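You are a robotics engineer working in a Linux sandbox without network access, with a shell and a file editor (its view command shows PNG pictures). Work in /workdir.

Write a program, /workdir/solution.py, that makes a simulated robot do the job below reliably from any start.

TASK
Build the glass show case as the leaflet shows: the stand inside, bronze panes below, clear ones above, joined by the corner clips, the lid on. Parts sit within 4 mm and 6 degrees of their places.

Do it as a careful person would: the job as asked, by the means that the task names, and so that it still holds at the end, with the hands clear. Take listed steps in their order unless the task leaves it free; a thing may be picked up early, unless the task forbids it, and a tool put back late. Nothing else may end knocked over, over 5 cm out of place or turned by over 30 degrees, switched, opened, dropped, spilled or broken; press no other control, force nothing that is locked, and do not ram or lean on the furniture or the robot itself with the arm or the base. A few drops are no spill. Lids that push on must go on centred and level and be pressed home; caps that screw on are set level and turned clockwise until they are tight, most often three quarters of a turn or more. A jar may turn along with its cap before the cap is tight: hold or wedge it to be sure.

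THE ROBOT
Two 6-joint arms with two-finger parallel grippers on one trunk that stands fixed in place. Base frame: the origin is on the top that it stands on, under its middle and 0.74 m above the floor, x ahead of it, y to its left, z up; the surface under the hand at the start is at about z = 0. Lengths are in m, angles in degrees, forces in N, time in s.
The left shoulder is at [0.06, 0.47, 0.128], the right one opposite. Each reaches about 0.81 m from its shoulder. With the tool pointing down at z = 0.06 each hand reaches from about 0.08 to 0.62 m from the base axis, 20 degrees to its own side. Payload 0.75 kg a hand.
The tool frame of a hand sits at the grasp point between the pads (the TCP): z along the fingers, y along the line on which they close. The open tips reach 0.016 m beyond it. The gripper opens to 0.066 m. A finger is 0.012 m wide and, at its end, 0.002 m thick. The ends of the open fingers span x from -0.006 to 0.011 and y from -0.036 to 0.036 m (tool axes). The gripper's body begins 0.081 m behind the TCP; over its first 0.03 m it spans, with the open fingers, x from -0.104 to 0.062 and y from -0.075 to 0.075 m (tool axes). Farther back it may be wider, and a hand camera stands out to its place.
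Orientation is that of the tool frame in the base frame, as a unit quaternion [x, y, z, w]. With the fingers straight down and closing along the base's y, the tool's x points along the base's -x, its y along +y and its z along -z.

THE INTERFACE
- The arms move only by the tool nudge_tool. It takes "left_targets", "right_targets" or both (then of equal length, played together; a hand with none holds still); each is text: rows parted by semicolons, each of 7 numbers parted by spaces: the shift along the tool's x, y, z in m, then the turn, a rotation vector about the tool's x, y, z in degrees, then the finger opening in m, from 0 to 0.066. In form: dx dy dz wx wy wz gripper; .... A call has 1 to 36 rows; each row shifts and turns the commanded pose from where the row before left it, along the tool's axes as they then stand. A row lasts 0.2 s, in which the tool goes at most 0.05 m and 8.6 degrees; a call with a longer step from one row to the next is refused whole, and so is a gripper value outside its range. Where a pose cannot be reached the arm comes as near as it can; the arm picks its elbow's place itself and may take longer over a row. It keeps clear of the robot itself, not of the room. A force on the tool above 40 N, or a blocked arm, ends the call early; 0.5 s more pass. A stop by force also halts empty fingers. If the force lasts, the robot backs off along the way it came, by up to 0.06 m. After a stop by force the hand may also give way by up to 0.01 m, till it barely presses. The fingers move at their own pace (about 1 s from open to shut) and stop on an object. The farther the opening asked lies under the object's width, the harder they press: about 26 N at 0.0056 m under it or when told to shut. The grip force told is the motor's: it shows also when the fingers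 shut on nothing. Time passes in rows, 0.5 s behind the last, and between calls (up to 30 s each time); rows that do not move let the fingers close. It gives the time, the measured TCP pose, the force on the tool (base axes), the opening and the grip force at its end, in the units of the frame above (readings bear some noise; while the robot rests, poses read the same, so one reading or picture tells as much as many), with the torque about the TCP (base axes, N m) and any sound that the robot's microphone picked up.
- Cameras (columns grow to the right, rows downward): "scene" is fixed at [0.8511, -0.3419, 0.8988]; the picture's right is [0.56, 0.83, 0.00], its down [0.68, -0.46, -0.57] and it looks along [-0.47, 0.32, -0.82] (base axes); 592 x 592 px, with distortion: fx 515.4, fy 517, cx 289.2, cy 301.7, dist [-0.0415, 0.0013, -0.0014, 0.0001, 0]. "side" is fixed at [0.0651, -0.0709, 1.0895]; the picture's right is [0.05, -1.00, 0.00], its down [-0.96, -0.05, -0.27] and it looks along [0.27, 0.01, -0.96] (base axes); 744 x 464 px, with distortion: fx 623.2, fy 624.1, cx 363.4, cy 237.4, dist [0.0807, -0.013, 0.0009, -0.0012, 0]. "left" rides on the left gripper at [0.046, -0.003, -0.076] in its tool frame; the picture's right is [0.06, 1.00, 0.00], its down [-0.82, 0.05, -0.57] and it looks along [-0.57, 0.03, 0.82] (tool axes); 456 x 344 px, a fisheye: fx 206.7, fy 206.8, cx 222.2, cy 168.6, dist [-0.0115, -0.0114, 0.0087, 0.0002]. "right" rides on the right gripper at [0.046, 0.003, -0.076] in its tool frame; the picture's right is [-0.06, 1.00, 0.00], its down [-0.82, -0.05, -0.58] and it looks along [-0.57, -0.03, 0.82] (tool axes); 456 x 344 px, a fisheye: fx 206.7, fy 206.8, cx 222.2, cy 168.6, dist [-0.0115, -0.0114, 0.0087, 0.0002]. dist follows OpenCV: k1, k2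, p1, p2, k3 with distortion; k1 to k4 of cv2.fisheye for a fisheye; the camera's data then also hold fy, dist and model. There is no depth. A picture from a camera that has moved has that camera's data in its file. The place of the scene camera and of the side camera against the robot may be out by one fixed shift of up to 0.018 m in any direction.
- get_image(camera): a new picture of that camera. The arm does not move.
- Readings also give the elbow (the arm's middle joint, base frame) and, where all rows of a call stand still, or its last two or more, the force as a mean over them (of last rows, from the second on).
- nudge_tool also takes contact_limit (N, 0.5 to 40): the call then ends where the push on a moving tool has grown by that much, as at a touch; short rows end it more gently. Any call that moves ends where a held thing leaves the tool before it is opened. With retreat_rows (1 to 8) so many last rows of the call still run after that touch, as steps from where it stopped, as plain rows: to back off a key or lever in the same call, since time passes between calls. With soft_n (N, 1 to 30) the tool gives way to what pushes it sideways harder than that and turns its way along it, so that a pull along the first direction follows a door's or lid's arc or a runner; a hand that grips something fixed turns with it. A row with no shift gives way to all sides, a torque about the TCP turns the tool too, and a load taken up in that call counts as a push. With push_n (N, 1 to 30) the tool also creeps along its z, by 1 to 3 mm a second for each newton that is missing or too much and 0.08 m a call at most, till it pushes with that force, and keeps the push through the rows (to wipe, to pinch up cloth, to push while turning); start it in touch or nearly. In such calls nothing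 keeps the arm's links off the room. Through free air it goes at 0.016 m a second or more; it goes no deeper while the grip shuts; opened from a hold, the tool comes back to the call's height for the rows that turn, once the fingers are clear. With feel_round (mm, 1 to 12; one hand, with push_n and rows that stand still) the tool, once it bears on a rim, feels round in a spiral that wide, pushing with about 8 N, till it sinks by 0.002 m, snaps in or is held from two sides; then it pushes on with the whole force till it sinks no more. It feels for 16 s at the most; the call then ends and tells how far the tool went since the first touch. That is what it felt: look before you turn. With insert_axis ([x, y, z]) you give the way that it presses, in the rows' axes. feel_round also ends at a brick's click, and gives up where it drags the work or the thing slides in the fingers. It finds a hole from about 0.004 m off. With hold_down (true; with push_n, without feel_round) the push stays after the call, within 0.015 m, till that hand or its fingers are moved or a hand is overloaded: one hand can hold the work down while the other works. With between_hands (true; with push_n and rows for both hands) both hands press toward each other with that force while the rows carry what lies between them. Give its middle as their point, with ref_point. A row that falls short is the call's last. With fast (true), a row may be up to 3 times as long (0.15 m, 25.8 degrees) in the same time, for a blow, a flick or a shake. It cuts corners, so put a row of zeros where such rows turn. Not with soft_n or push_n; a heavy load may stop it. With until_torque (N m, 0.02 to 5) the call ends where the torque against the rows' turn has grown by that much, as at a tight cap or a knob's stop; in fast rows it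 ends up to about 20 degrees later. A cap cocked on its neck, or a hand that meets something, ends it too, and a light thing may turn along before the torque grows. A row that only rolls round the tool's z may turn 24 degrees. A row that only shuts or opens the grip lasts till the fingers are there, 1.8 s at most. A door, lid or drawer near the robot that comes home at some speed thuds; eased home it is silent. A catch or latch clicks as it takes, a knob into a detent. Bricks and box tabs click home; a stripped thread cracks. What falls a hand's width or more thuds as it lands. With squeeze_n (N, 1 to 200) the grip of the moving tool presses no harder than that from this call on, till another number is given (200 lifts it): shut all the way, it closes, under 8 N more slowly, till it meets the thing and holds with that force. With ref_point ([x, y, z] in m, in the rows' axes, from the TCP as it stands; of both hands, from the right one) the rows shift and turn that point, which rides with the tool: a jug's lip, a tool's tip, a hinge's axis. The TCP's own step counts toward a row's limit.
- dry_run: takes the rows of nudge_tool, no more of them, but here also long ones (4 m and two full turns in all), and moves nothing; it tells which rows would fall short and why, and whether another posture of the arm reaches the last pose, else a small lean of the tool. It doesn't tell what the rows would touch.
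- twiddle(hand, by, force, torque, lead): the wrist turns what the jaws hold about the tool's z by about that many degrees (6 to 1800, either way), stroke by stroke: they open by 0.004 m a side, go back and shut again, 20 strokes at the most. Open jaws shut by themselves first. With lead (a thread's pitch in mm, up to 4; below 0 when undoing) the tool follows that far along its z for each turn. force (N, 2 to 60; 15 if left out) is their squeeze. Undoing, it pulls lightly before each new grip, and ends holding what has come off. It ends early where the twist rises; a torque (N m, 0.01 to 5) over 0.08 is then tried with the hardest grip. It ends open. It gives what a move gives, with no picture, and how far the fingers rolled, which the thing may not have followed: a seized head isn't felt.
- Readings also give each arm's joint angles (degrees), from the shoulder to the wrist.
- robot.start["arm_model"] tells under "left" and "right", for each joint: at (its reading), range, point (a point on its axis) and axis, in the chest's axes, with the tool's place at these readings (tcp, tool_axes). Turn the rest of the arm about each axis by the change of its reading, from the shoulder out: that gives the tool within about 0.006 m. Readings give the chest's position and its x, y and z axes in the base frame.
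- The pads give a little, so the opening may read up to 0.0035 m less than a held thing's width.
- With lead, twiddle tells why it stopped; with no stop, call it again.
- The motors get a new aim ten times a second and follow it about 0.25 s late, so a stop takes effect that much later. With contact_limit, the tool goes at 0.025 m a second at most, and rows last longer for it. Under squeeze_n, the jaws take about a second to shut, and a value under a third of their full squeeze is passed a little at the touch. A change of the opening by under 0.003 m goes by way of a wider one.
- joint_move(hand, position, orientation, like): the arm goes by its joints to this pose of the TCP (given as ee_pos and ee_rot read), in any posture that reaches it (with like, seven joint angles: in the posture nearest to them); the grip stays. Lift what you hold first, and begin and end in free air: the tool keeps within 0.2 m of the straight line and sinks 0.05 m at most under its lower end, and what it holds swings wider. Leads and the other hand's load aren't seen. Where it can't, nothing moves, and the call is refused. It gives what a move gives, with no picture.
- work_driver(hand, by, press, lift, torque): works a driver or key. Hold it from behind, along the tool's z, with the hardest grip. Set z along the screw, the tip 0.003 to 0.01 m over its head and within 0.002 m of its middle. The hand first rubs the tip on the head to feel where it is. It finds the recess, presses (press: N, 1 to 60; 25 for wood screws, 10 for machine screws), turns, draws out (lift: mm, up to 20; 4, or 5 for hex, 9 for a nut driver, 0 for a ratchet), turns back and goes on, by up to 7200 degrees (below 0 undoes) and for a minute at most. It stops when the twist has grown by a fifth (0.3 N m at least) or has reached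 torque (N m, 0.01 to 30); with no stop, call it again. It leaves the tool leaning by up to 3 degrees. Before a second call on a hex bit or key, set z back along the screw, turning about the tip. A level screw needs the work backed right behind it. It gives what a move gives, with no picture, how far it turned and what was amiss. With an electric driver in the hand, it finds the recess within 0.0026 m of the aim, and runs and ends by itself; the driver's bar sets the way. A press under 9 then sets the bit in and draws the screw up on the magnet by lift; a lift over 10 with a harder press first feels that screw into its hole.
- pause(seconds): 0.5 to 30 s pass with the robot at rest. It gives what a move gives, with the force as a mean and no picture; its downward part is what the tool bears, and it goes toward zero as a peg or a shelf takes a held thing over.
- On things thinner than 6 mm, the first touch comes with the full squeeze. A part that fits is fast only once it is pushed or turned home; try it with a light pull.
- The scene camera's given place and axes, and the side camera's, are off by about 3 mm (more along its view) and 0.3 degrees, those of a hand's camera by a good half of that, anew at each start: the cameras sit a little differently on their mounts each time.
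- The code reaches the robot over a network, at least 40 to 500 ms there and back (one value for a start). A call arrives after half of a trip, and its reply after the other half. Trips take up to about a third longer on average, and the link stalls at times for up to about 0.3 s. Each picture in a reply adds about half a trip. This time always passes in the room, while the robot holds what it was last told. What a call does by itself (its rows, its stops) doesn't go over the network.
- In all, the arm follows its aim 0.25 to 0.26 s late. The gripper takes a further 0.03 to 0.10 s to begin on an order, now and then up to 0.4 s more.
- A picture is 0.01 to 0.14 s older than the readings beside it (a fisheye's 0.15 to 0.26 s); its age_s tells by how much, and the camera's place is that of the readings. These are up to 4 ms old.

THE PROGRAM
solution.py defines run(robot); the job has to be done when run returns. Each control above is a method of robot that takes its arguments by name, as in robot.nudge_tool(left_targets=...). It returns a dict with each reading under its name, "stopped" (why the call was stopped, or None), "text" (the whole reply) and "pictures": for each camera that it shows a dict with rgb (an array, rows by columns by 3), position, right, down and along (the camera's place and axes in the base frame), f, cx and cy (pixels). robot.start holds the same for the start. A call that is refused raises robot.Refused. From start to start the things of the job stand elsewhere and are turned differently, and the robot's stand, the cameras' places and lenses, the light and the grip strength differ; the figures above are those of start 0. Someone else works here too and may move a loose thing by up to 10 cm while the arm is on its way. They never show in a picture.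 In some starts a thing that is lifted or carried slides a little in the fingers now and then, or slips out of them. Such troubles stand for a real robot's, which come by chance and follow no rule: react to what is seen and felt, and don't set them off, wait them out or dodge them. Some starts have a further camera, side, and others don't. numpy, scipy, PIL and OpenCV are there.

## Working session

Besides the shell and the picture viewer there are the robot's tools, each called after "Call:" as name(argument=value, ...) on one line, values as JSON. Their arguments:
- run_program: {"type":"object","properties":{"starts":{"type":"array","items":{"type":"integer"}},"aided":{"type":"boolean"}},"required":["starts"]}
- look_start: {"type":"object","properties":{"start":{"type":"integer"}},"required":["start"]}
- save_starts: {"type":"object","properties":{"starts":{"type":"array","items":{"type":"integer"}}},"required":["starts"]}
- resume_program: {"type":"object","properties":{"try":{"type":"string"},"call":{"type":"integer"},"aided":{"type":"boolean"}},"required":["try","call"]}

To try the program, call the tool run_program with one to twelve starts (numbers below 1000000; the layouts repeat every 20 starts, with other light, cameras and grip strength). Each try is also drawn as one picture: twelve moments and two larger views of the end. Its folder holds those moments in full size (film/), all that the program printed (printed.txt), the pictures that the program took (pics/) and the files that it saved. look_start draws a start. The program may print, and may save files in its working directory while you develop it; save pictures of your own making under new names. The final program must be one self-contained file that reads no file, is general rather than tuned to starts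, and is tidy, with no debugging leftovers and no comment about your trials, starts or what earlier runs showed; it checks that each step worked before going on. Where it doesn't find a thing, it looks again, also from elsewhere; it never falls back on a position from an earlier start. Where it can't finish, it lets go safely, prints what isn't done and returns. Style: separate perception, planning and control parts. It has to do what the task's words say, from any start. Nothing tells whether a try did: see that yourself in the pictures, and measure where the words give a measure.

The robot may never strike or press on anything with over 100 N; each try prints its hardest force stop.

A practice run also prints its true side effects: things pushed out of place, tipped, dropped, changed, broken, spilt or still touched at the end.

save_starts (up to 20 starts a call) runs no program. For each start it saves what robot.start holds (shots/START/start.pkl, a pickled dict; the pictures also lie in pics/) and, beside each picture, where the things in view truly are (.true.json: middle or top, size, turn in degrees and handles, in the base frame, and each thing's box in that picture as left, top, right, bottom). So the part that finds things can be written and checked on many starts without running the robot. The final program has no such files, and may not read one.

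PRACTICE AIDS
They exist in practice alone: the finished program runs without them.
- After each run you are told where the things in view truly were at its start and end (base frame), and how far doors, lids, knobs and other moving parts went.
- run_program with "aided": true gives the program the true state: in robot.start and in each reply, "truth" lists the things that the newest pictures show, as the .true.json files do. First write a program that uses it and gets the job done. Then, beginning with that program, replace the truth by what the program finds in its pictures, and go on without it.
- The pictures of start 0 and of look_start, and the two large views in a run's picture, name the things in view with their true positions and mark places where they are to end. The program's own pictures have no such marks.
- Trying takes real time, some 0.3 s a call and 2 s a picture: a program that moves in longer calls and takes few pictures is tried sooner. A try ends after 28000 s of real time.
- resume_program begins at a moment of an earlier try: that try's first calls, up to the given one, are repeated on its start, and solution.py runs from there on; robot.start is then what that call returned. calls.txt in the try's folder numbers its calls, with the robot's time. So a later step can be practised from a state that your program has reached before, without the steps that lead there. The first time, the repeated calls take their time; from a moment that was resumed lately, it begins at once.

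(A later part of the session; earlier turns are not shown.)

Call:
run_program(starts=[423,425,427,431,433,435], aided=true)

```text
start 423: the program ran to its end; ended at 248 s after 141 calls; force stops 0; side effects: none; picture: runs/023_start423/film.png
truly, at the start (base frame, m): display stand middle [0.418, 0.312, 0.049], turned 71.0 degrees; case lid middle [0.288, -0.396, 0.037], turned -175.0 degrees; bronze pane middle [0.26, 0.125, 0.07], turned -90.0 degrees; clear pane middle [0.26, -0.225, 0.07], turned -90.0 degrees; corner clip middle [0.233, 0.305, 0.031], turned 56.0 degrees; bronze pane middle [0.302, 0.125, 0.07], turned -90.0 degrees; clear pane middle [0.302, -0.225, 0.07], turned -90.0 degrees; corner clip middle [0.169, 0.299, 0.031], turned -132.0 degrees; bronze pane middle [0.344, 0.125, 0.07], turned -90.0 degrees; clear pane middle [0.344, -0.225, 0.07], turned -90.0 degrees; corner clip middle [0.312, 0.304, 0.031], turned 68.0 degrees; bronze pane middle [0.386, 0.125, 0.07], turned -90.0 degrees; clear pane middle [0.386, -0.225, 0.07], turned -90.0 degrees; corner clip middle [0.335, 0.245, 0.031], turned -180.0 degrees; case plinth middle [0.255, -0.05, 0.029], turned -90.0 degrees; show case job board middle [0.285, -0.05, 0.016], turned -90.0 degrees
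truly, at the end (base frame, m): display stand middle [0.418, 0.312, 0.049], turned 71.0 degrees; case lid middle [0.288, -0.396, 0.037], turned -175.0 degrees; bronze pane middle [0.26, 0.125, 0.07], turned -90.0 degrees; clear pane middle [0.26, -0.224, 0.07], turned -90.0 degrees; corner clip middle [0.233, 0.305, 0.031], turned 57.0 degrees; bronze pane middle [0.302, 0.125, 0.07], turned -90.0 degrees; clear pane middle [0.302, -0.225, 0.07], turned -90.0 degrees; corner clip middle [0.169, 0.299, 0.031], turned -132.0 degrees; bronze pane middle [0.344, 0.125, 0.07], turned -90.0 degrees; clear pane middle [0.348, -0.225, 0.07], turned -90.0 degrees; corner clip middle [0.312, 0.304, 0.031], turned 68.0 degrees; bronze pane middle [0.386, 0.125, 0.07], turned -90.0 degrees; clear pane middle [0.386, -0.225, 0.07], turned -90.0 degrees; corner clip middle [0.335, 0.245, 0.031], turned -180.0 degrees; show case leaflet middle [0.565, -0.384, 0.133], turned -89.0 degrees; case plinth middle [0.255, -0.05, 0.029], turned -90.0 degrees
Not built in: 1 x stand, 4 x bronze pane, 4 x clip, 4 x clear pane, 1 x lid.
calls 141 real 337 in calls 272

start 425: the program ran to its end; ended at 290 s after 142 calls; force stops 0; side effects: none; picture: runs/023_start425/film.png
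truly, at the start (base frame, m): display stand middle [0.463, 0.333, 0.049], turned 15.0 degrees; case lid middle [0.327, -0.413, 0.037], turned 145.0 degrees; bronze pane middle [0.31, 0.125, 0.07], turned -90.0 degrees; clear pane middle [0.31, -0.225, 0.07], turned -90.0 degrees; corner clip middle [0.242, 0.296, 0.031], turned -112.0 degrees; bronze pane middle [0.352, 0.125, 0.07], turned -90.0 degrees; clear pane middle [0.352, -0.225, 0.07], turned -90.0 degrees; corner clip middle [0.223, 0.229, 0.031], turned -81.0 degrees; bronze pane middle [0.394, 0.125, 0.07], turned -90.0 degrees; clear pane middle [0.394, -0.225, 0.07], turned -90.0 degrees; corner clip middle [0.33, 0.372, 0.031], turned -167.0 degrees; bronze pane middle [0.436, 0.125, 0.07], turned -90.0 degrees; clear pane middle [0.436, -0.225, 0.07], turned -90.0 degrees; corner clip middle [0.376, 0.265, 0.031], turned 75.0 degrees; case plinth middle [0.305, -0.05, 0.029], turned -90.0 degrees; show case job board middle [0.335, -0.05, 0.016], turned -90.0 degrees
truly, at the end (base frame, m): display stand middle [0.463, 0.333, 0.049], turned 15.0 degrees; case lid middle [0.327, -0.413, 0.037], turned 145.0 degrees; bronze pane middle [0.31, 0.125, 0.07], turned -90.0 degrees; clear pane middle [0.31, -0.225, 0.07], turned -90.0 degrees; corner clip middle [0.242, 0.296, 0.031], turned -111.0 degrees; bronze pane middle [0.352, 0.125, 0.07], turned -90.0 degrees; clear pane middle [0.352, -0.225, 0.07], turned -90.0 degrees; corner clip middle [0.223, 0.229, 0.031], turned -81.0 degrees; bronze pane middle [0.394, 0.125, 0.07], turned -90.0 degrees; clear pane middle [0.394, -0.225, 0.07], turned -90.0 degrees; corner clip middle [0.33, 0.372, 0.031], turned -167.0 degrees; bronze pane middle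 [0.436, 0.125, 0.07], turned -90.0 degrees; clear pane middle [0.436, -0.225, 0.07], turned -90.0 degrees; corner clip middle [0.376, 0.265, 0.031], turned 75.0 degrees; show case leaflet middle [0.61, -0.38, 0.133], turned -90.0 degrees; case plinth middle [0.305, -0.05, 0.029], turned -90.0 degrees
Not built in: 1 x stand, 4 x bronze pane, 4 x clip, 4 x clear pane, 1 x lid.
calls 142 real 395 in calls 306

start 427: the program ran to its end; ended at 245 s after 138 calls; force stops 0; side effects: none; picture: runs/023_start427/film.png
truly, at the start (base frame, m): display stand middle [0.432, 0.163, 0.049], turned -61.0 degrees; case lid middle [0.313, -0.44, 0.037], turned 106.0 degrees; bronze pane middle [0.26, 0.125, 0.07], turned -90.0 degrees; clear pane middle [0.26, -0.225, 0.07], turned -90.0 degrees; corner clip middle [0.248, 0.304, 0.031], turned 16.0 degrees; bronze pane middle [0.302, 0.125, 0.07], turned -90.0 degrees; clear pane middle [0.302, -0.225, 0.07], turned -90.0 degrees; corner clip middle [0.213, 0.172, 0.031], turned 0.0 degrees; bronze pane middle [0.344, 0.125, 0.07], turned -90.0 degrees; clear pane middle [0.344, -0.225, 0.07], turned -90.0 degrees; corner clip middle [0.348, 0.287, 0.031], turned 4.0 degrees; bronze pane middle [0.386, 0.125, 0.07], turned -90.0 degrees; clear pane middle [0.386, -0.225, 0.07], turned -90.0 degrees; corner clip middle [0.335, 0.245, 0.031], turned -180.0 degrees; case plinth middle [0.255, -0.05, 0.029], turned -90.0 degrees; show case job board middle [0.285, -0.05, 0.016], turned -90.0 degrees
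truly, at the end (base frame, m): display stand middle [0.432, 0.163, 0.049], turned -61.0 degrees; case lid middle [0.313, -0.44, 0.037], turned 106.0 degrees; bronze pane middle [0.26, 0.125, 0.07], turned -90.0 degrees; clear pane middle [0.26, -0.225, 0.07], turned -90.0 degrees; corner clip middle [0.248, 0.304, 0.031], turned 16.0 degrees; bronze pane middle [0.302, 0.125, 0.07], turned -90.0 degrees; clear pane middle [0.302, -0.225, 0.07], turned -90.0 degrees; corner clip middle [0.213, 0.172, 0.031], turned 0.0 degrees; bronze pane middle [0.348, 0.125, 0.07], turned -90.0 degrees; clear pane middle [0.344, -0.225, 0.07], turned -90.0 degrees; corner clip middle [0.348, 0.287, 0.031], turned 4.0 degrees; bronze pane middle [0.386, 0.125, 0.07], turned -90.0 degrees; clear pane middle [0.386, -0.225, 0.07], turned -90.0 degrees; corner clip middle [0.335, 0.245, 0.031], turned -180.0 degrees; show case leaflet middle [0.568, -0.354, 0.133], turned -90.0 degrees; case plinth middle [0.255, -0.05, 0.029], turned -90.0 degrees
Not built in: 1 x stand, 4 x bronze pane, 4 x clip, 4 x clear pane, 1 x lid.
calls 138 real 338 in calls 259

start 431: the program ran to its end; ended at 259 s after 139 calls; force stops 0; side effects: none; picture: runs/023_start431/film.png
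truly, at the start (base frame, m): display stand middle [0.443, 0.247, 0.049], turned -142.0 degrees; case lid middle [0.313, -0.445, 0.037], turned 103.0 degrees; bronze pane middle [0.26, 0.125, 0.07], turned -90.0 degrees; clear pane middle [0.26, -0.225, 0.07], turned -90.0 degrees; corner clip middle [0.195, 0.307, 0.031], turned 129.0 degrees; bronze pane middle [0.302, 0.125, 0.07], turned -90.0 degrees; clear pane middle [0.302, -0.225, 0.07], turned -90.0 degrees; corner clip middle [0.206, 0.191, 0.031], turned -12.0 degrees; bronze pane middle [0.344, 0.125, 0.07], turned -90.0 degrees; clear pane middle [0.344, -0.225, 0.07], turned -90.0 degrees; corner clip middle [0.297, 0.304, 0.031], turned 93.0 degrees; bronze pane middle [0.386, 0.125, 0.07], turned -90.0 degrees; clear pane middle [0.386, -0.225, 0.07], turned -90.0 degrees; corner clip middle [0.317, 0.228, 0.031], turned -113.0 degrees; show case leaflet middle [0.56, -0.38, 0.133], turned -90.0 degrees; show case job board middle [0.285, -0.05, 0.016], turned -90.0 degrees
truly, at the end (base frame, m): display stand middle [0.443, 0.247, 0.049], turned -142.0 degrees; case lid middle [0.313, -0.445, 0.037], turned 103.0 degrees; bronze pane middle [0.26, 0.125, 0.07], turned -90.0 degrees; clear pane middle [0.26, -0.225, 0.07], turned -90.0 degrees; corner clip middle [0.195, 0.307, 0.031], turned 129.0 degrees; bronze pane middle [0.302, 0.125, 0.07], turned -90.0 degrees; clear pane middle [0.302, -0.224, 0.07], turned -90.0 degrees; corner clip middle [0.206, 0.191, 0.031], turned -12.0 degrees; bronze pane middle [0.344, 0.125, 0.07], turned -90.0 degrees; clear pane middle [0.344, -0.225, 0.07], turned -90.0 degrees; corner clip middle [0.297, 0.304, 0.031], turned 93.0 degrees; bronze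 pane middle [0.385, 0.125, 0.07], turned -90.0 degrees; clear pane middle [0.386, -0.225, 0.07], turned -90.0 degrees; corner clip middle [0.317, 0.228, 0.031], turned -113.0 degrees; show case leaflet middle [0.56, -0.38, 0.133], turned -90.0 degrees; case plinth middle [0.255, -0.05, 0.029], turned -90.0 degrees
Not built in: 1 x stand, 4 x bronze pane, 4 x clip, 4 x clear pane, 1 x lid.
calls 139 real 382 in calls 283

start 433: the program ran to its end; ended at 234 s after 140 calls; force stops 0; side effects: none; picture: runs/023_start433/film.png
truly, at the start (base frame, m): display stand middle [0.387, 0.245, 0.049], turned -174.0 degrees; case lid middle [0.299, -0.396, 0.037], turned -170.0 degrees; bronze pane middle [0.26, 0.125, 0.07], turned -90.0 degrees; clear pane middle [0.26, -0.225, 0.07], turned -90.0 degrees; corner clip middle [0.197, 0.36, 0.031], turned -75.0 degrees; bronze pane middle [0.302, 0.125, 0.07], turned -90.0 degrees; clear pane middle [0.302, -0.225, 0.07], turned -90.0 degrees; corner clip middle [0.226, 0.309, 0.031], turned -135.0 degrees; bronze pane middle [0.344, 0.125, 0.07], turned -90.0 degrees; clear pane middle [0.344, -0.225, 0.07], turned -90.0 degrees; corner clip middle [0.289, 0.402, 0.016], turned -77.0 degrees; bronze pane middle [0.386, 0.125, 0.07], turned -90.0 degrees; clear pane middle [0.386, -0.225, 0.07], turned -90.0 degrees; corner clip middle [0.356, 0.343, 0.031], turned -90.0 degrees; case plinth middle [0.255, -0.05, 0.029], turned -90.0 degrees; show case job board middle [0.285, -0.05, 0.016], turned -90.0 degrees
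truly, at the end (base frame, m): display stand middle [0.387, 0.245, 0.049], turned -174.0 degrees; case lid middle [0.299, -0.396, 0.037], turned -170.0 degrees; bronze pane middle [0.26, 0.125, 0.07], turned -90.0 degrees; clear pane middle [0.26, -0.225, 0.07], turned -90.0 degrees; corner clip middle [0.197, 0.36, 0.031], turned -75.0 degrees; bronze pane middle [0.302, 0.125, 0.07], turned -90.0 degrees; clear pane middle [0.302, -0.225, 0.07], turned -90.0 degrees; corner clip middle [0.226, 0.309, 0.031], turned -135.0 degrees; bronze pane middle [0.344, 0.125, 0.07], turned -90.0 degrees; clear pane middle [0.344, -0.225, 0.07], turned -90.0 degrees; corner clip middle [0.289, 0.402, 0.016], turned -77.0 degrees; bronze pane middle [0.386, 0.125, 0.07], turned -90.0 degrees; clear pane middle [0.386, -0.225, 0.07], turned -90.0 degrees; corner clip middle [0.356, 0.343, 0.031], turned -90.0 degrees; show case leaflet middle [0.568, -0.363, 0.133], turned -90.0 degrees; case plinth middle [0.255, -0.05, 0.029], turned -90.0 degrees
Not built in: 1 x stand, 4 x bronze pane, 4 x clip, 4 x clear pane, 1 x lid.
calls 140 real 334 in calls 247

start 435: the program ran to its end; ended at 188 s after 86 calls; force stops 0; side effects: none; picture: runs/023_start435/film.png
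truly, at the start (base frame, m): display stand middle [0.449, 0.269, 0.049], turned -121.0 degrees; case lid middle [0.318, -0.461, 0.037], turned 8.0 degrees; bronze pane middle [0.26, 0.125, 0.07], turned -90.0 degrees; clear pane middle [0.26, -0.225, 0.07], turned -90.0 degrees; corner clip middle [0.206, 0.347, 0.031], turned 112.0 degrees; bronze pane middle [0.302, 0.125, 0.07], turned -90.0 degrees; clear pane middle [0.302, -0.225, 0.07], turned -90.0 degrees; corner clip middle [0.266, 0.269, 0.031], turned 36.0 degrees; bronze pane middle [0.344, 0.125, 0.07], turned -90.0 degrees; clear pane middle [0.344, -0.225, 0.07], turned -90.0 degrees; corner clip middle [0.362, 0.295, 0.031], turned 13.0 degrees; bronze pane middle [0.386, 0.125, 0.07], turned -90.0 degrees; clear pane middle [0.386, -0.225, 0.07], turned -90.0 degrees; corner clip middle [0.346, 0.234, 0.031], turned 17.0 degrees; show case leaflet middle [0.565, -0.388, 0.133], turned -91.0 degrees
truly, at the end (base frame, m): display stand middle [0.449, 0.269, 0.049], turned -121.0 degrees; case lid middle [0.318, -0.461, 0.037], turned 7.0 degrees; bronze pane middle [0.26, 0.125, 0.07], turned -90.0 degrees; clear pane middle [0.26, -0.225, 0.07], turned -90.0 degrees; corner clip middle [0.206, 0.347, 0.031], turned 112.0 degrees; bronze pane middle [0.302, 0.125, 0.07], turned -90.0 degrees; clear pane middle [0.302, -0.225, 0.07], turned -90.0 degrees; corner clip middle [0.266, 0.269, 0.031], turned 36.0 degrees; bronze pane middle [0.344, 0.125, 0.07], turned -90.0 degrees; clear pane middle [0.344, -0.225, 0.07], turned -90.0 degrees; corner clip middle [0.362, 0.295, 0.031], turned 13.0 degrees; bronze pane middle [0.386, 0.125, 0.07], turned -90.0 degrees; clear pane middle [0.386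, -0.225, 0.07], turned -90.0 degrees; corner clip middle [0.346, 0.234, 0.031], turned 17.0 degrees; show case leaflet middle [0.565, -0.388, 0.133], turned -91.0 degrees; case plinth middle [0.255, -0.05, 0.029], turned -90.0 degrees
Giving up: something is in the way of the right hand.
Not built in: 1 x stand, 4 x bronze pane, 4 x clip, 4 x clear pane, 1 x lid.
calls 86 real 263 in calls 178
```

```bash
cd /workdir; ls; ls dev src; wc -l src/*.py; diff -r src dev/src_v8
```

```text
dev
pics
runs
shots
solution.py
src
start0
v
dev:
V.pkl
base.py
bench.py
cal.pkl
cal2.pkl
clipP.pkl
cliptest.py
crops.py
cuetest.py
det.py
det2.py
e1.py
e2.py
e3.py
e4.py
ed.py
fails.py
feat.py
feat2.py
featfit.py
featfit2.py
final_v1.py
holdjumps.py
hooks.py
ikfit.py
inhand.py
jumps.py
kin.py
lagfit.py
lib.py
lib_old.py
lifttest.py
logger.py
meas.py
mk.sh
mkres.py
mkviews.py
mon.sh
monte.py
paneplan.py
perview.py
pic.py
pix.npy
pix.py
pixplot.py
plan.py
pp.py
redet.py
remeas.py
res.py
servo.py
slides.py
slidetest.py
slipview.py
src_old
src_v1
src_v2
src_v3
src_v4
src_v5
src_v6
src_v7
src_v8
t.py
t10.py
t11.py
t12.py
t13.py
t14.py
t2.py
t3.py
t4.py
t5.py
t6.py
t7.py
t8.py
t9.py
tr.py
truth.py
truthparts.py
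unused.py
views
vis0.py
vlib.py
w106.bin
w128.bin
w149.bin
w192.bin
w20.bin
w213.bin
w237.bin
w259.bin
w340.bin
w341.bin
w342.bin
w345.bin
w346.bin
w348.bin
w349.bin
w350.bin
w359.bin
w41.bin
w62.bin
w84.bin
x1.py
x2.py
x3.py
x4.py
x5.py
x6.py
x7.py
x_depth.py

src:
10_geometry.py
20_robot.py
30_tracker.py
40_shapes.py
50_world.py
55_search.py
60_planning.py
65_choices.py
70_control.py
80_job.py
   169 src/10_geometry.py
   158 src/20_robot.py
   286 src/30_tracker.py
   292 src/40_shapes.py
   256 src/50_world.py
   231 src/55_search.py
   121 src/60_planning.py
   232 src/65_choices.py
   268 src/70_control.py
   380 src/80_job.py
  2393 total
diff -r src/40_shapes.py dev/src_v8/40_shapes.py
131,133d130
<     def drawback(self, grip):
<         return float(self.makeshift(grip))
< 
178,179c175
<     grips = turned_grips(grips_at((0, 0, 77), EY, -EZ, (0, 12, 24), 5) + grips_at((22, 0, 77), EY, -EZ, (20, 30, 42), 5)
<                          + grips_at((0, 0, 92), EY, -EZ, (0, 15, 30), 5) + grips_at((5, 0, 95), EY, -EZ, (42,), 5)
---
>     grips = turned_grips(grips_at((0, 0, 92), EY, -EZ, (0, 15, 30), 5) + grips_at((5, 0, 95), EY, -EZ, (42,), 5)
187c183
<     play = 12 * MM
---
>     play = 16 * MM
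195,198d190
< 
<     def drawback(self, grip):
<         """Held near its upper edge, it leaves the fingers after a short slide."""
<         return 1.5 * (apply(grip.tool, PAD)[2] > 85 * MM)
diff -r src/65_choices.py dev/src_v8/65_choices.py
86c86
<         """The cost of reaching across the case, of a poor grip, and of grips like those that led nowhere."""
---
>         """The cost of reaching across the case, of a makeshift grip, and of grips like those that led nowhere."""
89c89
<         return 1.2 * across + self.shape.drawback(grip) + sum(alike)
---
>         return 1.2 * across + self.shape.makeshift(grip) + sum(alike)
```

```bash
cd /workdir; cat src/80_job.py
```

```text
class Crew:
    """Takes the two hands through free air, and takes pictures with them."""

    def __init__(self, robot):
        base = locate_robot(robot)
        self.world, self.hands = World(base), []
        self.hands += [Hand(robot, side, base, self.hands) for side in SIDES]
        self.sight = Sight(robot, self.world, self.hands)
        self.viewpoints = collections.deque(maxlen=5)

    def other(self, hand):
        return self.hands[1 - self.hands.index(hand)]

    def obstacles(self, hand):
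        return union([self.world.obstacles([hand.part]), self.other(hand).outline()])

    def room(self, hand):
        load = None if hand.part is None else hand.part.shape.body.at(hand.hold)
        return Room(hand, self.obstacles(hand), max(hand.width, hand.opening), load)

    def go(self, hand, choices, insist=True):
        """Takes the arm to the first of some postures to which there is a way."""
        room = self.room(hand)
        for joints in itertools.islice((joints for joints in choices if joints is not None), 6):
            route = room.route(hand.joints, joints)
            if route is not None:
                return hand.follow(route)
        if insist and self.other(hand).part is None and self.park(self.other(hand)):
            return self.go(hand, choices, False)
        raise Trouble(f"there is no free way for the {hand.side} arm")

    def park(self, hand):
        """Takes an arm out of the way; tells whether it had to move."""
        parked = np.radians([-5 if hand.side == "left" else 5, -35, 125, 0, 80, 0])
        moving = travel(hand.joints, parked) > 0.02
        if moving:
            self.go(hand, [parked], False)
        return moving

    def make_way(self, hand, tools):
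        """Parks the other arm unless it is well clear of this one at all these tool poses."""
        other = self.other(hand)
        postures = [joints for joints in map(hand.model.solve, tools) if joints is not None]
        if any(hand.outline(joints).gaps(other.outline()).min() < 35 * MM for joints in postures):
            self.park(other)

    def rise_clear(self, hand):
        """Lifts a hand straight up, as little as will free it."""
        room, tool = self.room(hand), hand.tool()
        rises = [(height, hand.model.solve(raised(tool, height))) for height in np.arange(0, 0.1, 0.015)]
        costs = [(np.maximum(8 * MM - room.gaps(joints), 0).sum() + 0.05 * height, height) for height, joints in rises if joints is not None]
        if costs and min(costs)[1] > 0:
            hand.glide([raised(tool, min(costs)[1])])

    def inspect(self, spots, distances=(0.22, 0.28), elevations=(50, 66, 84)):
        """Pictures of some spots on one side of the case, each from another direction."""
        hand, views = self.hands[int(spots[0][1] < 0)], []
        hand.opening = WIDE_OPEN
        for x, y in spots:
            target = np.array([x, y, 0.03])
            ways = [(effort + sameness(target, hand.model.camera(joints), self.viewpoints), joints)
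                    for effort, joints in vantages(hand, self.room(hand), target, distances, elevations, 12)]
            if ways:
                self.go(hand, [joints for _, joints in cheapest_first(ways)])
                views.append(self.sight.look(hand))
                self.viewpoints.append(views[-1].pose)
        return views

    def explore(self):
        """Calibrates both arms over the bench, and finds the loose parts at the board's two ends."""
        for hand in self.hands:
            hand.synchronise()
            self.sight.look(hand)
        views = []
        for hand, side in zip(self.hands, (1, -1)):
            self.park(self.other(hand))
            views += self.inspect([(0.02, 0.14 * side)])
            views += self.inspect([(x, 0.36 * side) for x in (0.13, 0, 0.06)])
        find_missing(self.sight, views)

    def search(self):
        """Looks for the missing parts: closely where they were last seen, and then all over the table."""
        missed = [part.pose[:2, 3] for part in self.world.forgotten[::-1] if self.world.lacks(part.shape)][:1]
        near = missed[0] if missed else (0, 0.36)
        spots = sorted(corners((-0.16, 0.04, 0.24), (-0.46, -0.28, -0.09, 0.09, 0.28, 0.46)), key=lambda spot: np.linalg.norm(spot - near))
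        rounds = [([spot] * 4, (0.18, 0.22, 0.28), (40, 54, 70)) for spot in missed] + [([spot] * 3,) for spot in spots]
        for arguments in rounds[:None if any(shape.rests for shape in self.world.lacking()) else 5]:
            with contextlib.suppress(Trouble):
                find_missing(self.sight, self.inspect(*arguments))
            if not self.world.lacking():
                return
        raise Hopeless(f"a {self.world.lacking()[0].name} cannot be found")


# ======================================================================================
# The job
# ======================================================================================

class Builder(Crew):
    """Does the leaflet's steps, checks each, and goes on after those that fail."""

    HOVER = 7 * MM
    PATIENCE = 24

    def fetch(self, part, hand, grip):
        """Picks a part up, after a last look at it from just above."""
        hand.opening = opening_for(part.shape, grip)
        rise = headroom(part.top(), part.pose @ grip.tool, hand.opening)
        self.make_way(hand, [raised(part.pose @ grip.tool, height) for height in (0, 0.06)])
        self.go(hand, [posture(hand, raised(part.pose @ grip.tool, rise))])
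        pose = confirm(self.sight, self.sight.look(hand), part)
        if pose is None:
            self.world.forget(part)
            raise Trouble(f"the {part.shape.name} is not where it was")
        part.pose, tool = pose, pose @ grip.tool
        self.world.untouched.discard(part)
        try:
            hand.reach([raised(tool, rise - 8 * MM), tool], 2 * MM)
            hand.close_on(part, grip)
        except Trouble:
            for each in [part] + self.world.lying_near(part, 0.1):
                self.world.forget(each)
            raise
        self.lift(hand)

    def lift(self, hand):
        """Lifts what was just gripped. A part that then does not lie well in the fingers is put back."""
        part, tool, pose = hand.part, hand.tool(), hand.part.pose
        hand.reach([raised(tool, LIFT)], 6 * MM, 7 * MM)
        if not self.holds_well(hand) and len(part.failures) < 2:
            hand.lower(tool)
            part.pose = pose
            self.let_go(hand)
            self.world.forget(part)
            raise Trouble(f"the {part.shape.name} lay badly in the fingers")

    def holds_well(self, hand):
        part, view = hand.part, self.sight.look(hand)
        if isinstance(part.shape, Pane):
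            return not dangles(self.sight, view, hand)
        self.measure_held(hand, [view], {})
        return hand.feels(hand.grip) and part.recognised and hand.off_centre() < part.shape.off_centre

    def pass_over(self, part, passing, taker, grip):
        """Hands a part from one hand to the other in mid-air."""
        giver = passing.giver
        self.make_way(giver, [passing.pose @ inverse(giver.hold)])
        self.go(giver, [posture(giver, passing.pose @ inverse(giver.hold))])
        self.sight.look(giver)
        taker.opening = opening_for(part.shape, grip)
        self.go(taker, [posture(taker, part.pose @ grip.tool @ shift(0, 0, -STAND_OFF))])
        view = self.sight.look(taker)
        spread = spread_about(part.pose, part.pose @ grip.tool, mm_deg(2.5, 2.5, 2.5, 1.2, 1.2, 1.2))
        found = self.sight.measure([view], {part: (part.pose, spread)}, 16)[part]
        if found.support < 0.15:
            raise Trouble(f"the {taker.side} hand does not see the {part.shape.name} that it is to take")
        error = found.pose @ inverse(part.pose)
        try:
            taker.reach([found.pose @ grip.tool @ shift(0, 0, -back) for back in (STAND_OFF - 10 * MM, 0)], 2 * MM)
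            taker.close_on(part, grip, error)
        finally:
            free = giver if part.holder is taker else taker
            free.release(part.shape.play + 6 * MM)
            free.glide([free.tool() @ shift(0, 0, -STAND_OFF)], 6 * MM)

    def guesses(self, hand, place):
        """Where the parts that will bear the held one are taken to be, and how surely."""
        return {part: (part.place, np.diag(part.shape.slack)) for part, _ in self.world.bearers(hand.part.shape, place)}

    def measure_held(self, hand, views, others):
        """Measures how the part lies in the hand, whose own picture comes first, and some other parts along with it."""
        part = hand.part
        findings = measure_in_hand(self.sight, views, hand, others)
        for each, found in findings.items():
            each.pose = found.pose
        hand.hold, part.recognised = inverse(hand.tool()) @ part.pose, findings[part].support > 0.28

    def watch(self, hand, place, unlike):
        """Brings the other hand's camera to where it best sees the held part come to a place; gives its pose."""
        watcher, part, hover = self.other(hand), hand.part, raised(place, hand.part.shape.depth + self.HOVER)
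        tool = hover @ inverse(hand.hold)
        opaque = [part.shape.solid.at(hover)] if part.shape.opaque else []
        murky = [each.solid() for each in self.world.parts if each.shape is BRONZE and each is not part]
        hiders = union([self.world.hiders([part]), fingers(round(hand.width / MM)).at(tool)] + opaque + murky)
        guesses, camera = {part: (hover, hand.spread_of_part()), **self.guesses(hand, place)}, tool @ hand.model.seat()
        doubts = [(each.shape, at, np.linalg.inv(spread @ spread.T) + 0.3 * hand.lens.information(camera, each.shape, at, hiders))
                  for each, (at, spread) in guesses.items()]
        low, high = (hand.outline(hand.model.solve(pose @ inverse(hand.hold))) for pose in (place, hover))
        room = Room(watcher, union([self.obstacles(watcher), low]), WIDE_OPEN)
        watcher.opening = WIDE_OPEN
        mouth = apply(raised(place, part.shape.depth), part.shape.keys)
        self.go(watcher, watching(watcher, room, union([hiders, high]), mouth, doubts, unlike))
        return watcher.model.camera(watcher.joints)

    def survey(self, hand, place):
        """Measures the held part and its bearers with both hands' cameras; gives the pose in which it will sit."""
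        views = [self.sight.look(each) for each in (hand, self.other(hand))]
        self.measure_held(hand, views, self.guesses(hand, place))
        return self.world.seat_for(hand.part.shape, place)

    def line_up(self, hand, place, seat, entry):
        """Brings the held part over its opening, ready for the stroke; gives its seat as last seen."""
        for _ in range(3):
            tool, keys = seat @ entry.touch @ inverse(hand.hold), apply(hand.hold, hand.part.shape.keys)
            far = np.abs(hand.misses(raised(tool, self.HOVER), keys)).max() > 3 * MM
            if far:
                hand.glide([raised(tool, self.HOVER)], free=True)
            hand.line_up(tool, keys, 0.6 * MM)
            if not far:
                break
            seat = self.survey(hand, place)
        return seat

    def enter(self, hand, place, seat, entry):
        """Takes the held part into its opening and presses it home; tells whether it sits."""
        part, shape = hand.part, hand.part.shape
        middle = shape.keys.mean(0)
        hand.stroke(apply(seat @ entry.touch, middle)[2] - entry.dip, apply(hand.hold, middle))
        if entry.path:
            hand.glide([seat @ pose @ inverse(hand.hold) for pose in entry.path], 3 * MM)
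        if part.height_over(seat) > shape.depth - 4 * MM:
            return False
        for press in (2.5 * MM, 5 * MM):
            hand.glide([raised(seat, -press) @ inverse(hand.hold)], 3 * MM)
            seat = self.survey(hand, place)
            if not 2 * MM < part.height_over(seat) < shape.depth - 5 * MM:
                break
        return part.recognised and part.height_over(seat) < 2 * MM

    def true_up(self, hand, place):
        """Brings a seated part, and with it those that bear it, upright and over its place."""
        part, push = hand.part, np.zeros(6)
        for _ in range(3):
            if part.sideways_of(place) < part.shape.leeway or not self.guesses(hand, place):
                break
            push = 0.5 * (push + offset(part.pose, place) * (1, 1, 0, 0, 0, 1))
            hand.glide([nudged(raised(place, -1.5 * MM), push) @ inverse(hand.hold)], 2 * MM)
            self.survey(hand, place)

    def approach(self, hand, place):
        """Carries the held part to a little way over its opening."""
        hover = raised(place @ hand.part.shape.entry(0).touch, self.HOVER) @ inverse(hand.hold)
        self.make_way(hand, [raised(hover, height) for height in (-0.02, 0.04)])
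        self.go(hand, [posture(hand, raised(hover, height)) for height in (22 * MM, 14 * MM)])

    def insert(self, hand, place):
        """Puts the held part into a place, trying in several ways and watching from more than one side."""
        part, shape, planned, cameras = hand.part, hand.part.shape, hand.hold, []
        self.approach(hand, place)
        for attempt in range(6):
            if attempt % 2 == 0:
                cameras.append(self.watch(hand, place, cameras))
            seat, entry = self.survey(hand, place), shape.entry(attempt)
            part.tired = not hand.feels(hand.grip)
            if part.tired or np.linalg.norm(offset(planned, hand.hold)[3:]) > 10 * DEG:
                raise Trouble(f"the {shape.name} has slid in the fingers")
            seat = self.line_up(hand, place, seat, entry)
            if self.enter(hand, place, seat, entry):
                return self.true_up(hand, place)
            clear = raised(seat, shape.depth + self.HOVER) @ inverse(hand.hold)
            hand.glide([raised(hand.tool(), clear[2, 3] - hand.tool()[2, 3] + 4 * MM),
                        raised(seat @ shape.entry(attempt + 1).touch, self.HOVER) @ inverse(hand.hold)], free=True)
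        part.tired = True
        raise Trouble(f"the {shape.name} would not go in")

    def set_down(self, hand, pose):
        """Lowers the held part until it bears on the board or the table."""
        planned = hand.hold
        self.go(hand, [posture(hand, raised(pose @ inverse(planned), LIFT))])
        hold = hand.hold if self.holds_well(hand) else planned
        hand.lower(raised(pose @ inverse(hold), -2 * MM))
        hand.part.pose = shift(*(hand.part.pose - pose)[:2, 3], 0) @ pose

    def let_go(self, hand):
        part = hand.part
        hand.release(part.shape.play)
        hand.reach([raised(hand.tool(), headroom(part.top(), hand.tool(), hand.opening))], 6 * MM, 7 * MM)

    def check(self, part):
        """Looks with both hands at a part that was just built in; if it does not sit, it is to be taken again."""
        views = [self.sight.look(hand) for hand in self.hands]
        fits = [self.sight.measure(views, {part: (pose, np.diag(2 * part.shape.slack))})[part] for pose in (part.pose, part.place)]
        found = max(fits, key=lambda each: each.support)
        part.pose = found.pose
        if found.support < 0.15:
            self.world.forget(part)
            raise Trouble(f"the {part.shape.name} has left its place")
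        if part.height_over(part.place) > 4 * MM and len(part.failures) < 3:
            part.place = None
            raise Trouble(f"the {part.shape.name} does not sit")

    def deliver(self, part, transfer):
        hand = transfer.hand
        if transfer.final or not part.shape.rests:
            place = hand.right_way_up(transfer.goal)
            self.insert(hand, place)
            part.place, part.racked = (place, False) if transfer.final else (None, True)
        else:
            self.set_down(hand, transfer.goal)
        self.let_go(hand)
        if transfer.final:
            self.check(part)

    def plan(self, shape):
        """The part to move next, and how: one of the shape that comes next, or one that has to be put away first."""
        held = [hand.part for hand in self.hands if hand.part is not None]
        if held and (held[0].tired or held[0].shape is not shape or self.world.lacking()):
            held[0].tired = False
            return held[0], Planner(self.world, self.hands, held[0]).put_away()
        part, transfer = choose(self.world, self.hands, held or self.world.spare(shape))
        stuck = transfer.hand is None and shape.rests and not held
        return make_room(self.world, self.hands, part) if stuck else (part, transfer)

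    def advance(self, shape):
        """Moves one part."""
        part, transfer = self.plan(shape)
        if transfer.hand is None:
            part.tired = part.holder is not None
            if part.holder is None:
                self.world.forget(part)
            raise Trouble(f"there is no way to move the {part.shape.name}")
        try:
            if part.holder is None:
                self.fetch(part, *(transfer.passing[:2] if transfer.passing else transfer[1:3]))
            if transfer.passing:
                self.pass_over(part, transfer.passing, transfer.hand, transfer.grip)
            self.deliver(part, transfer)
        except Trouble:
            part.failures.append(transfer)
            raise

    def recover(self):
        """Notes what the hands no longer hold, and lifts them clear."""
        for hand in self.hands:
            if hand.has_lost_part():
                self.world.forget(hand.part)
                hand.release(0.02)
            self.rise_clear(hand)

    def build(self):
        self.explore()
        for _ in range(self.PATIENCE):
            try:
                self.recover()
                while (shape := self.world.next_shape()) is not None:
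                    if self.world.lacking() and all(hand.part is None for hand in self.hands):
                        self.search()
                    else:
                        self.advance(shape)
                return
            except Trouble as trouble:
                print(f"Setback: {trouble}.")
        raise Hopeless("too many steps have failed")

    def finish(self):
        """Puts down whatever is still held, and takes both hands away from the work."""
        with contextlib.suppress(Trouble):
            self.recover()
        for hand in self.hands:
            if hand.part is not None:
                with contextlib.suppress(Trouble):
                    hand.part.tired = True
                    self.advance(hand.part.shape)
        for hand in self.hands:
            with contextlib.suppress(Trouble):
                self.park(hand)


def run(robot):
    builder = None
    try:
        builder = Builder(robot)
        builder.build()
    except (Trouble, Hopeless) as reason:
        print(f"Giving up: {reason}.")
    if builder is not None:
        builder.finish()
    left = [(shape, builder.world.open_places(shape) if builder else shape.places) for shape in BUILD_ORDER]
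    left = [f"{len(places)} x {shape.name}" for shape, places in left if places]
    print("Not built in: " + ", ".join(left) + "." if left else "The show case is built.")
```

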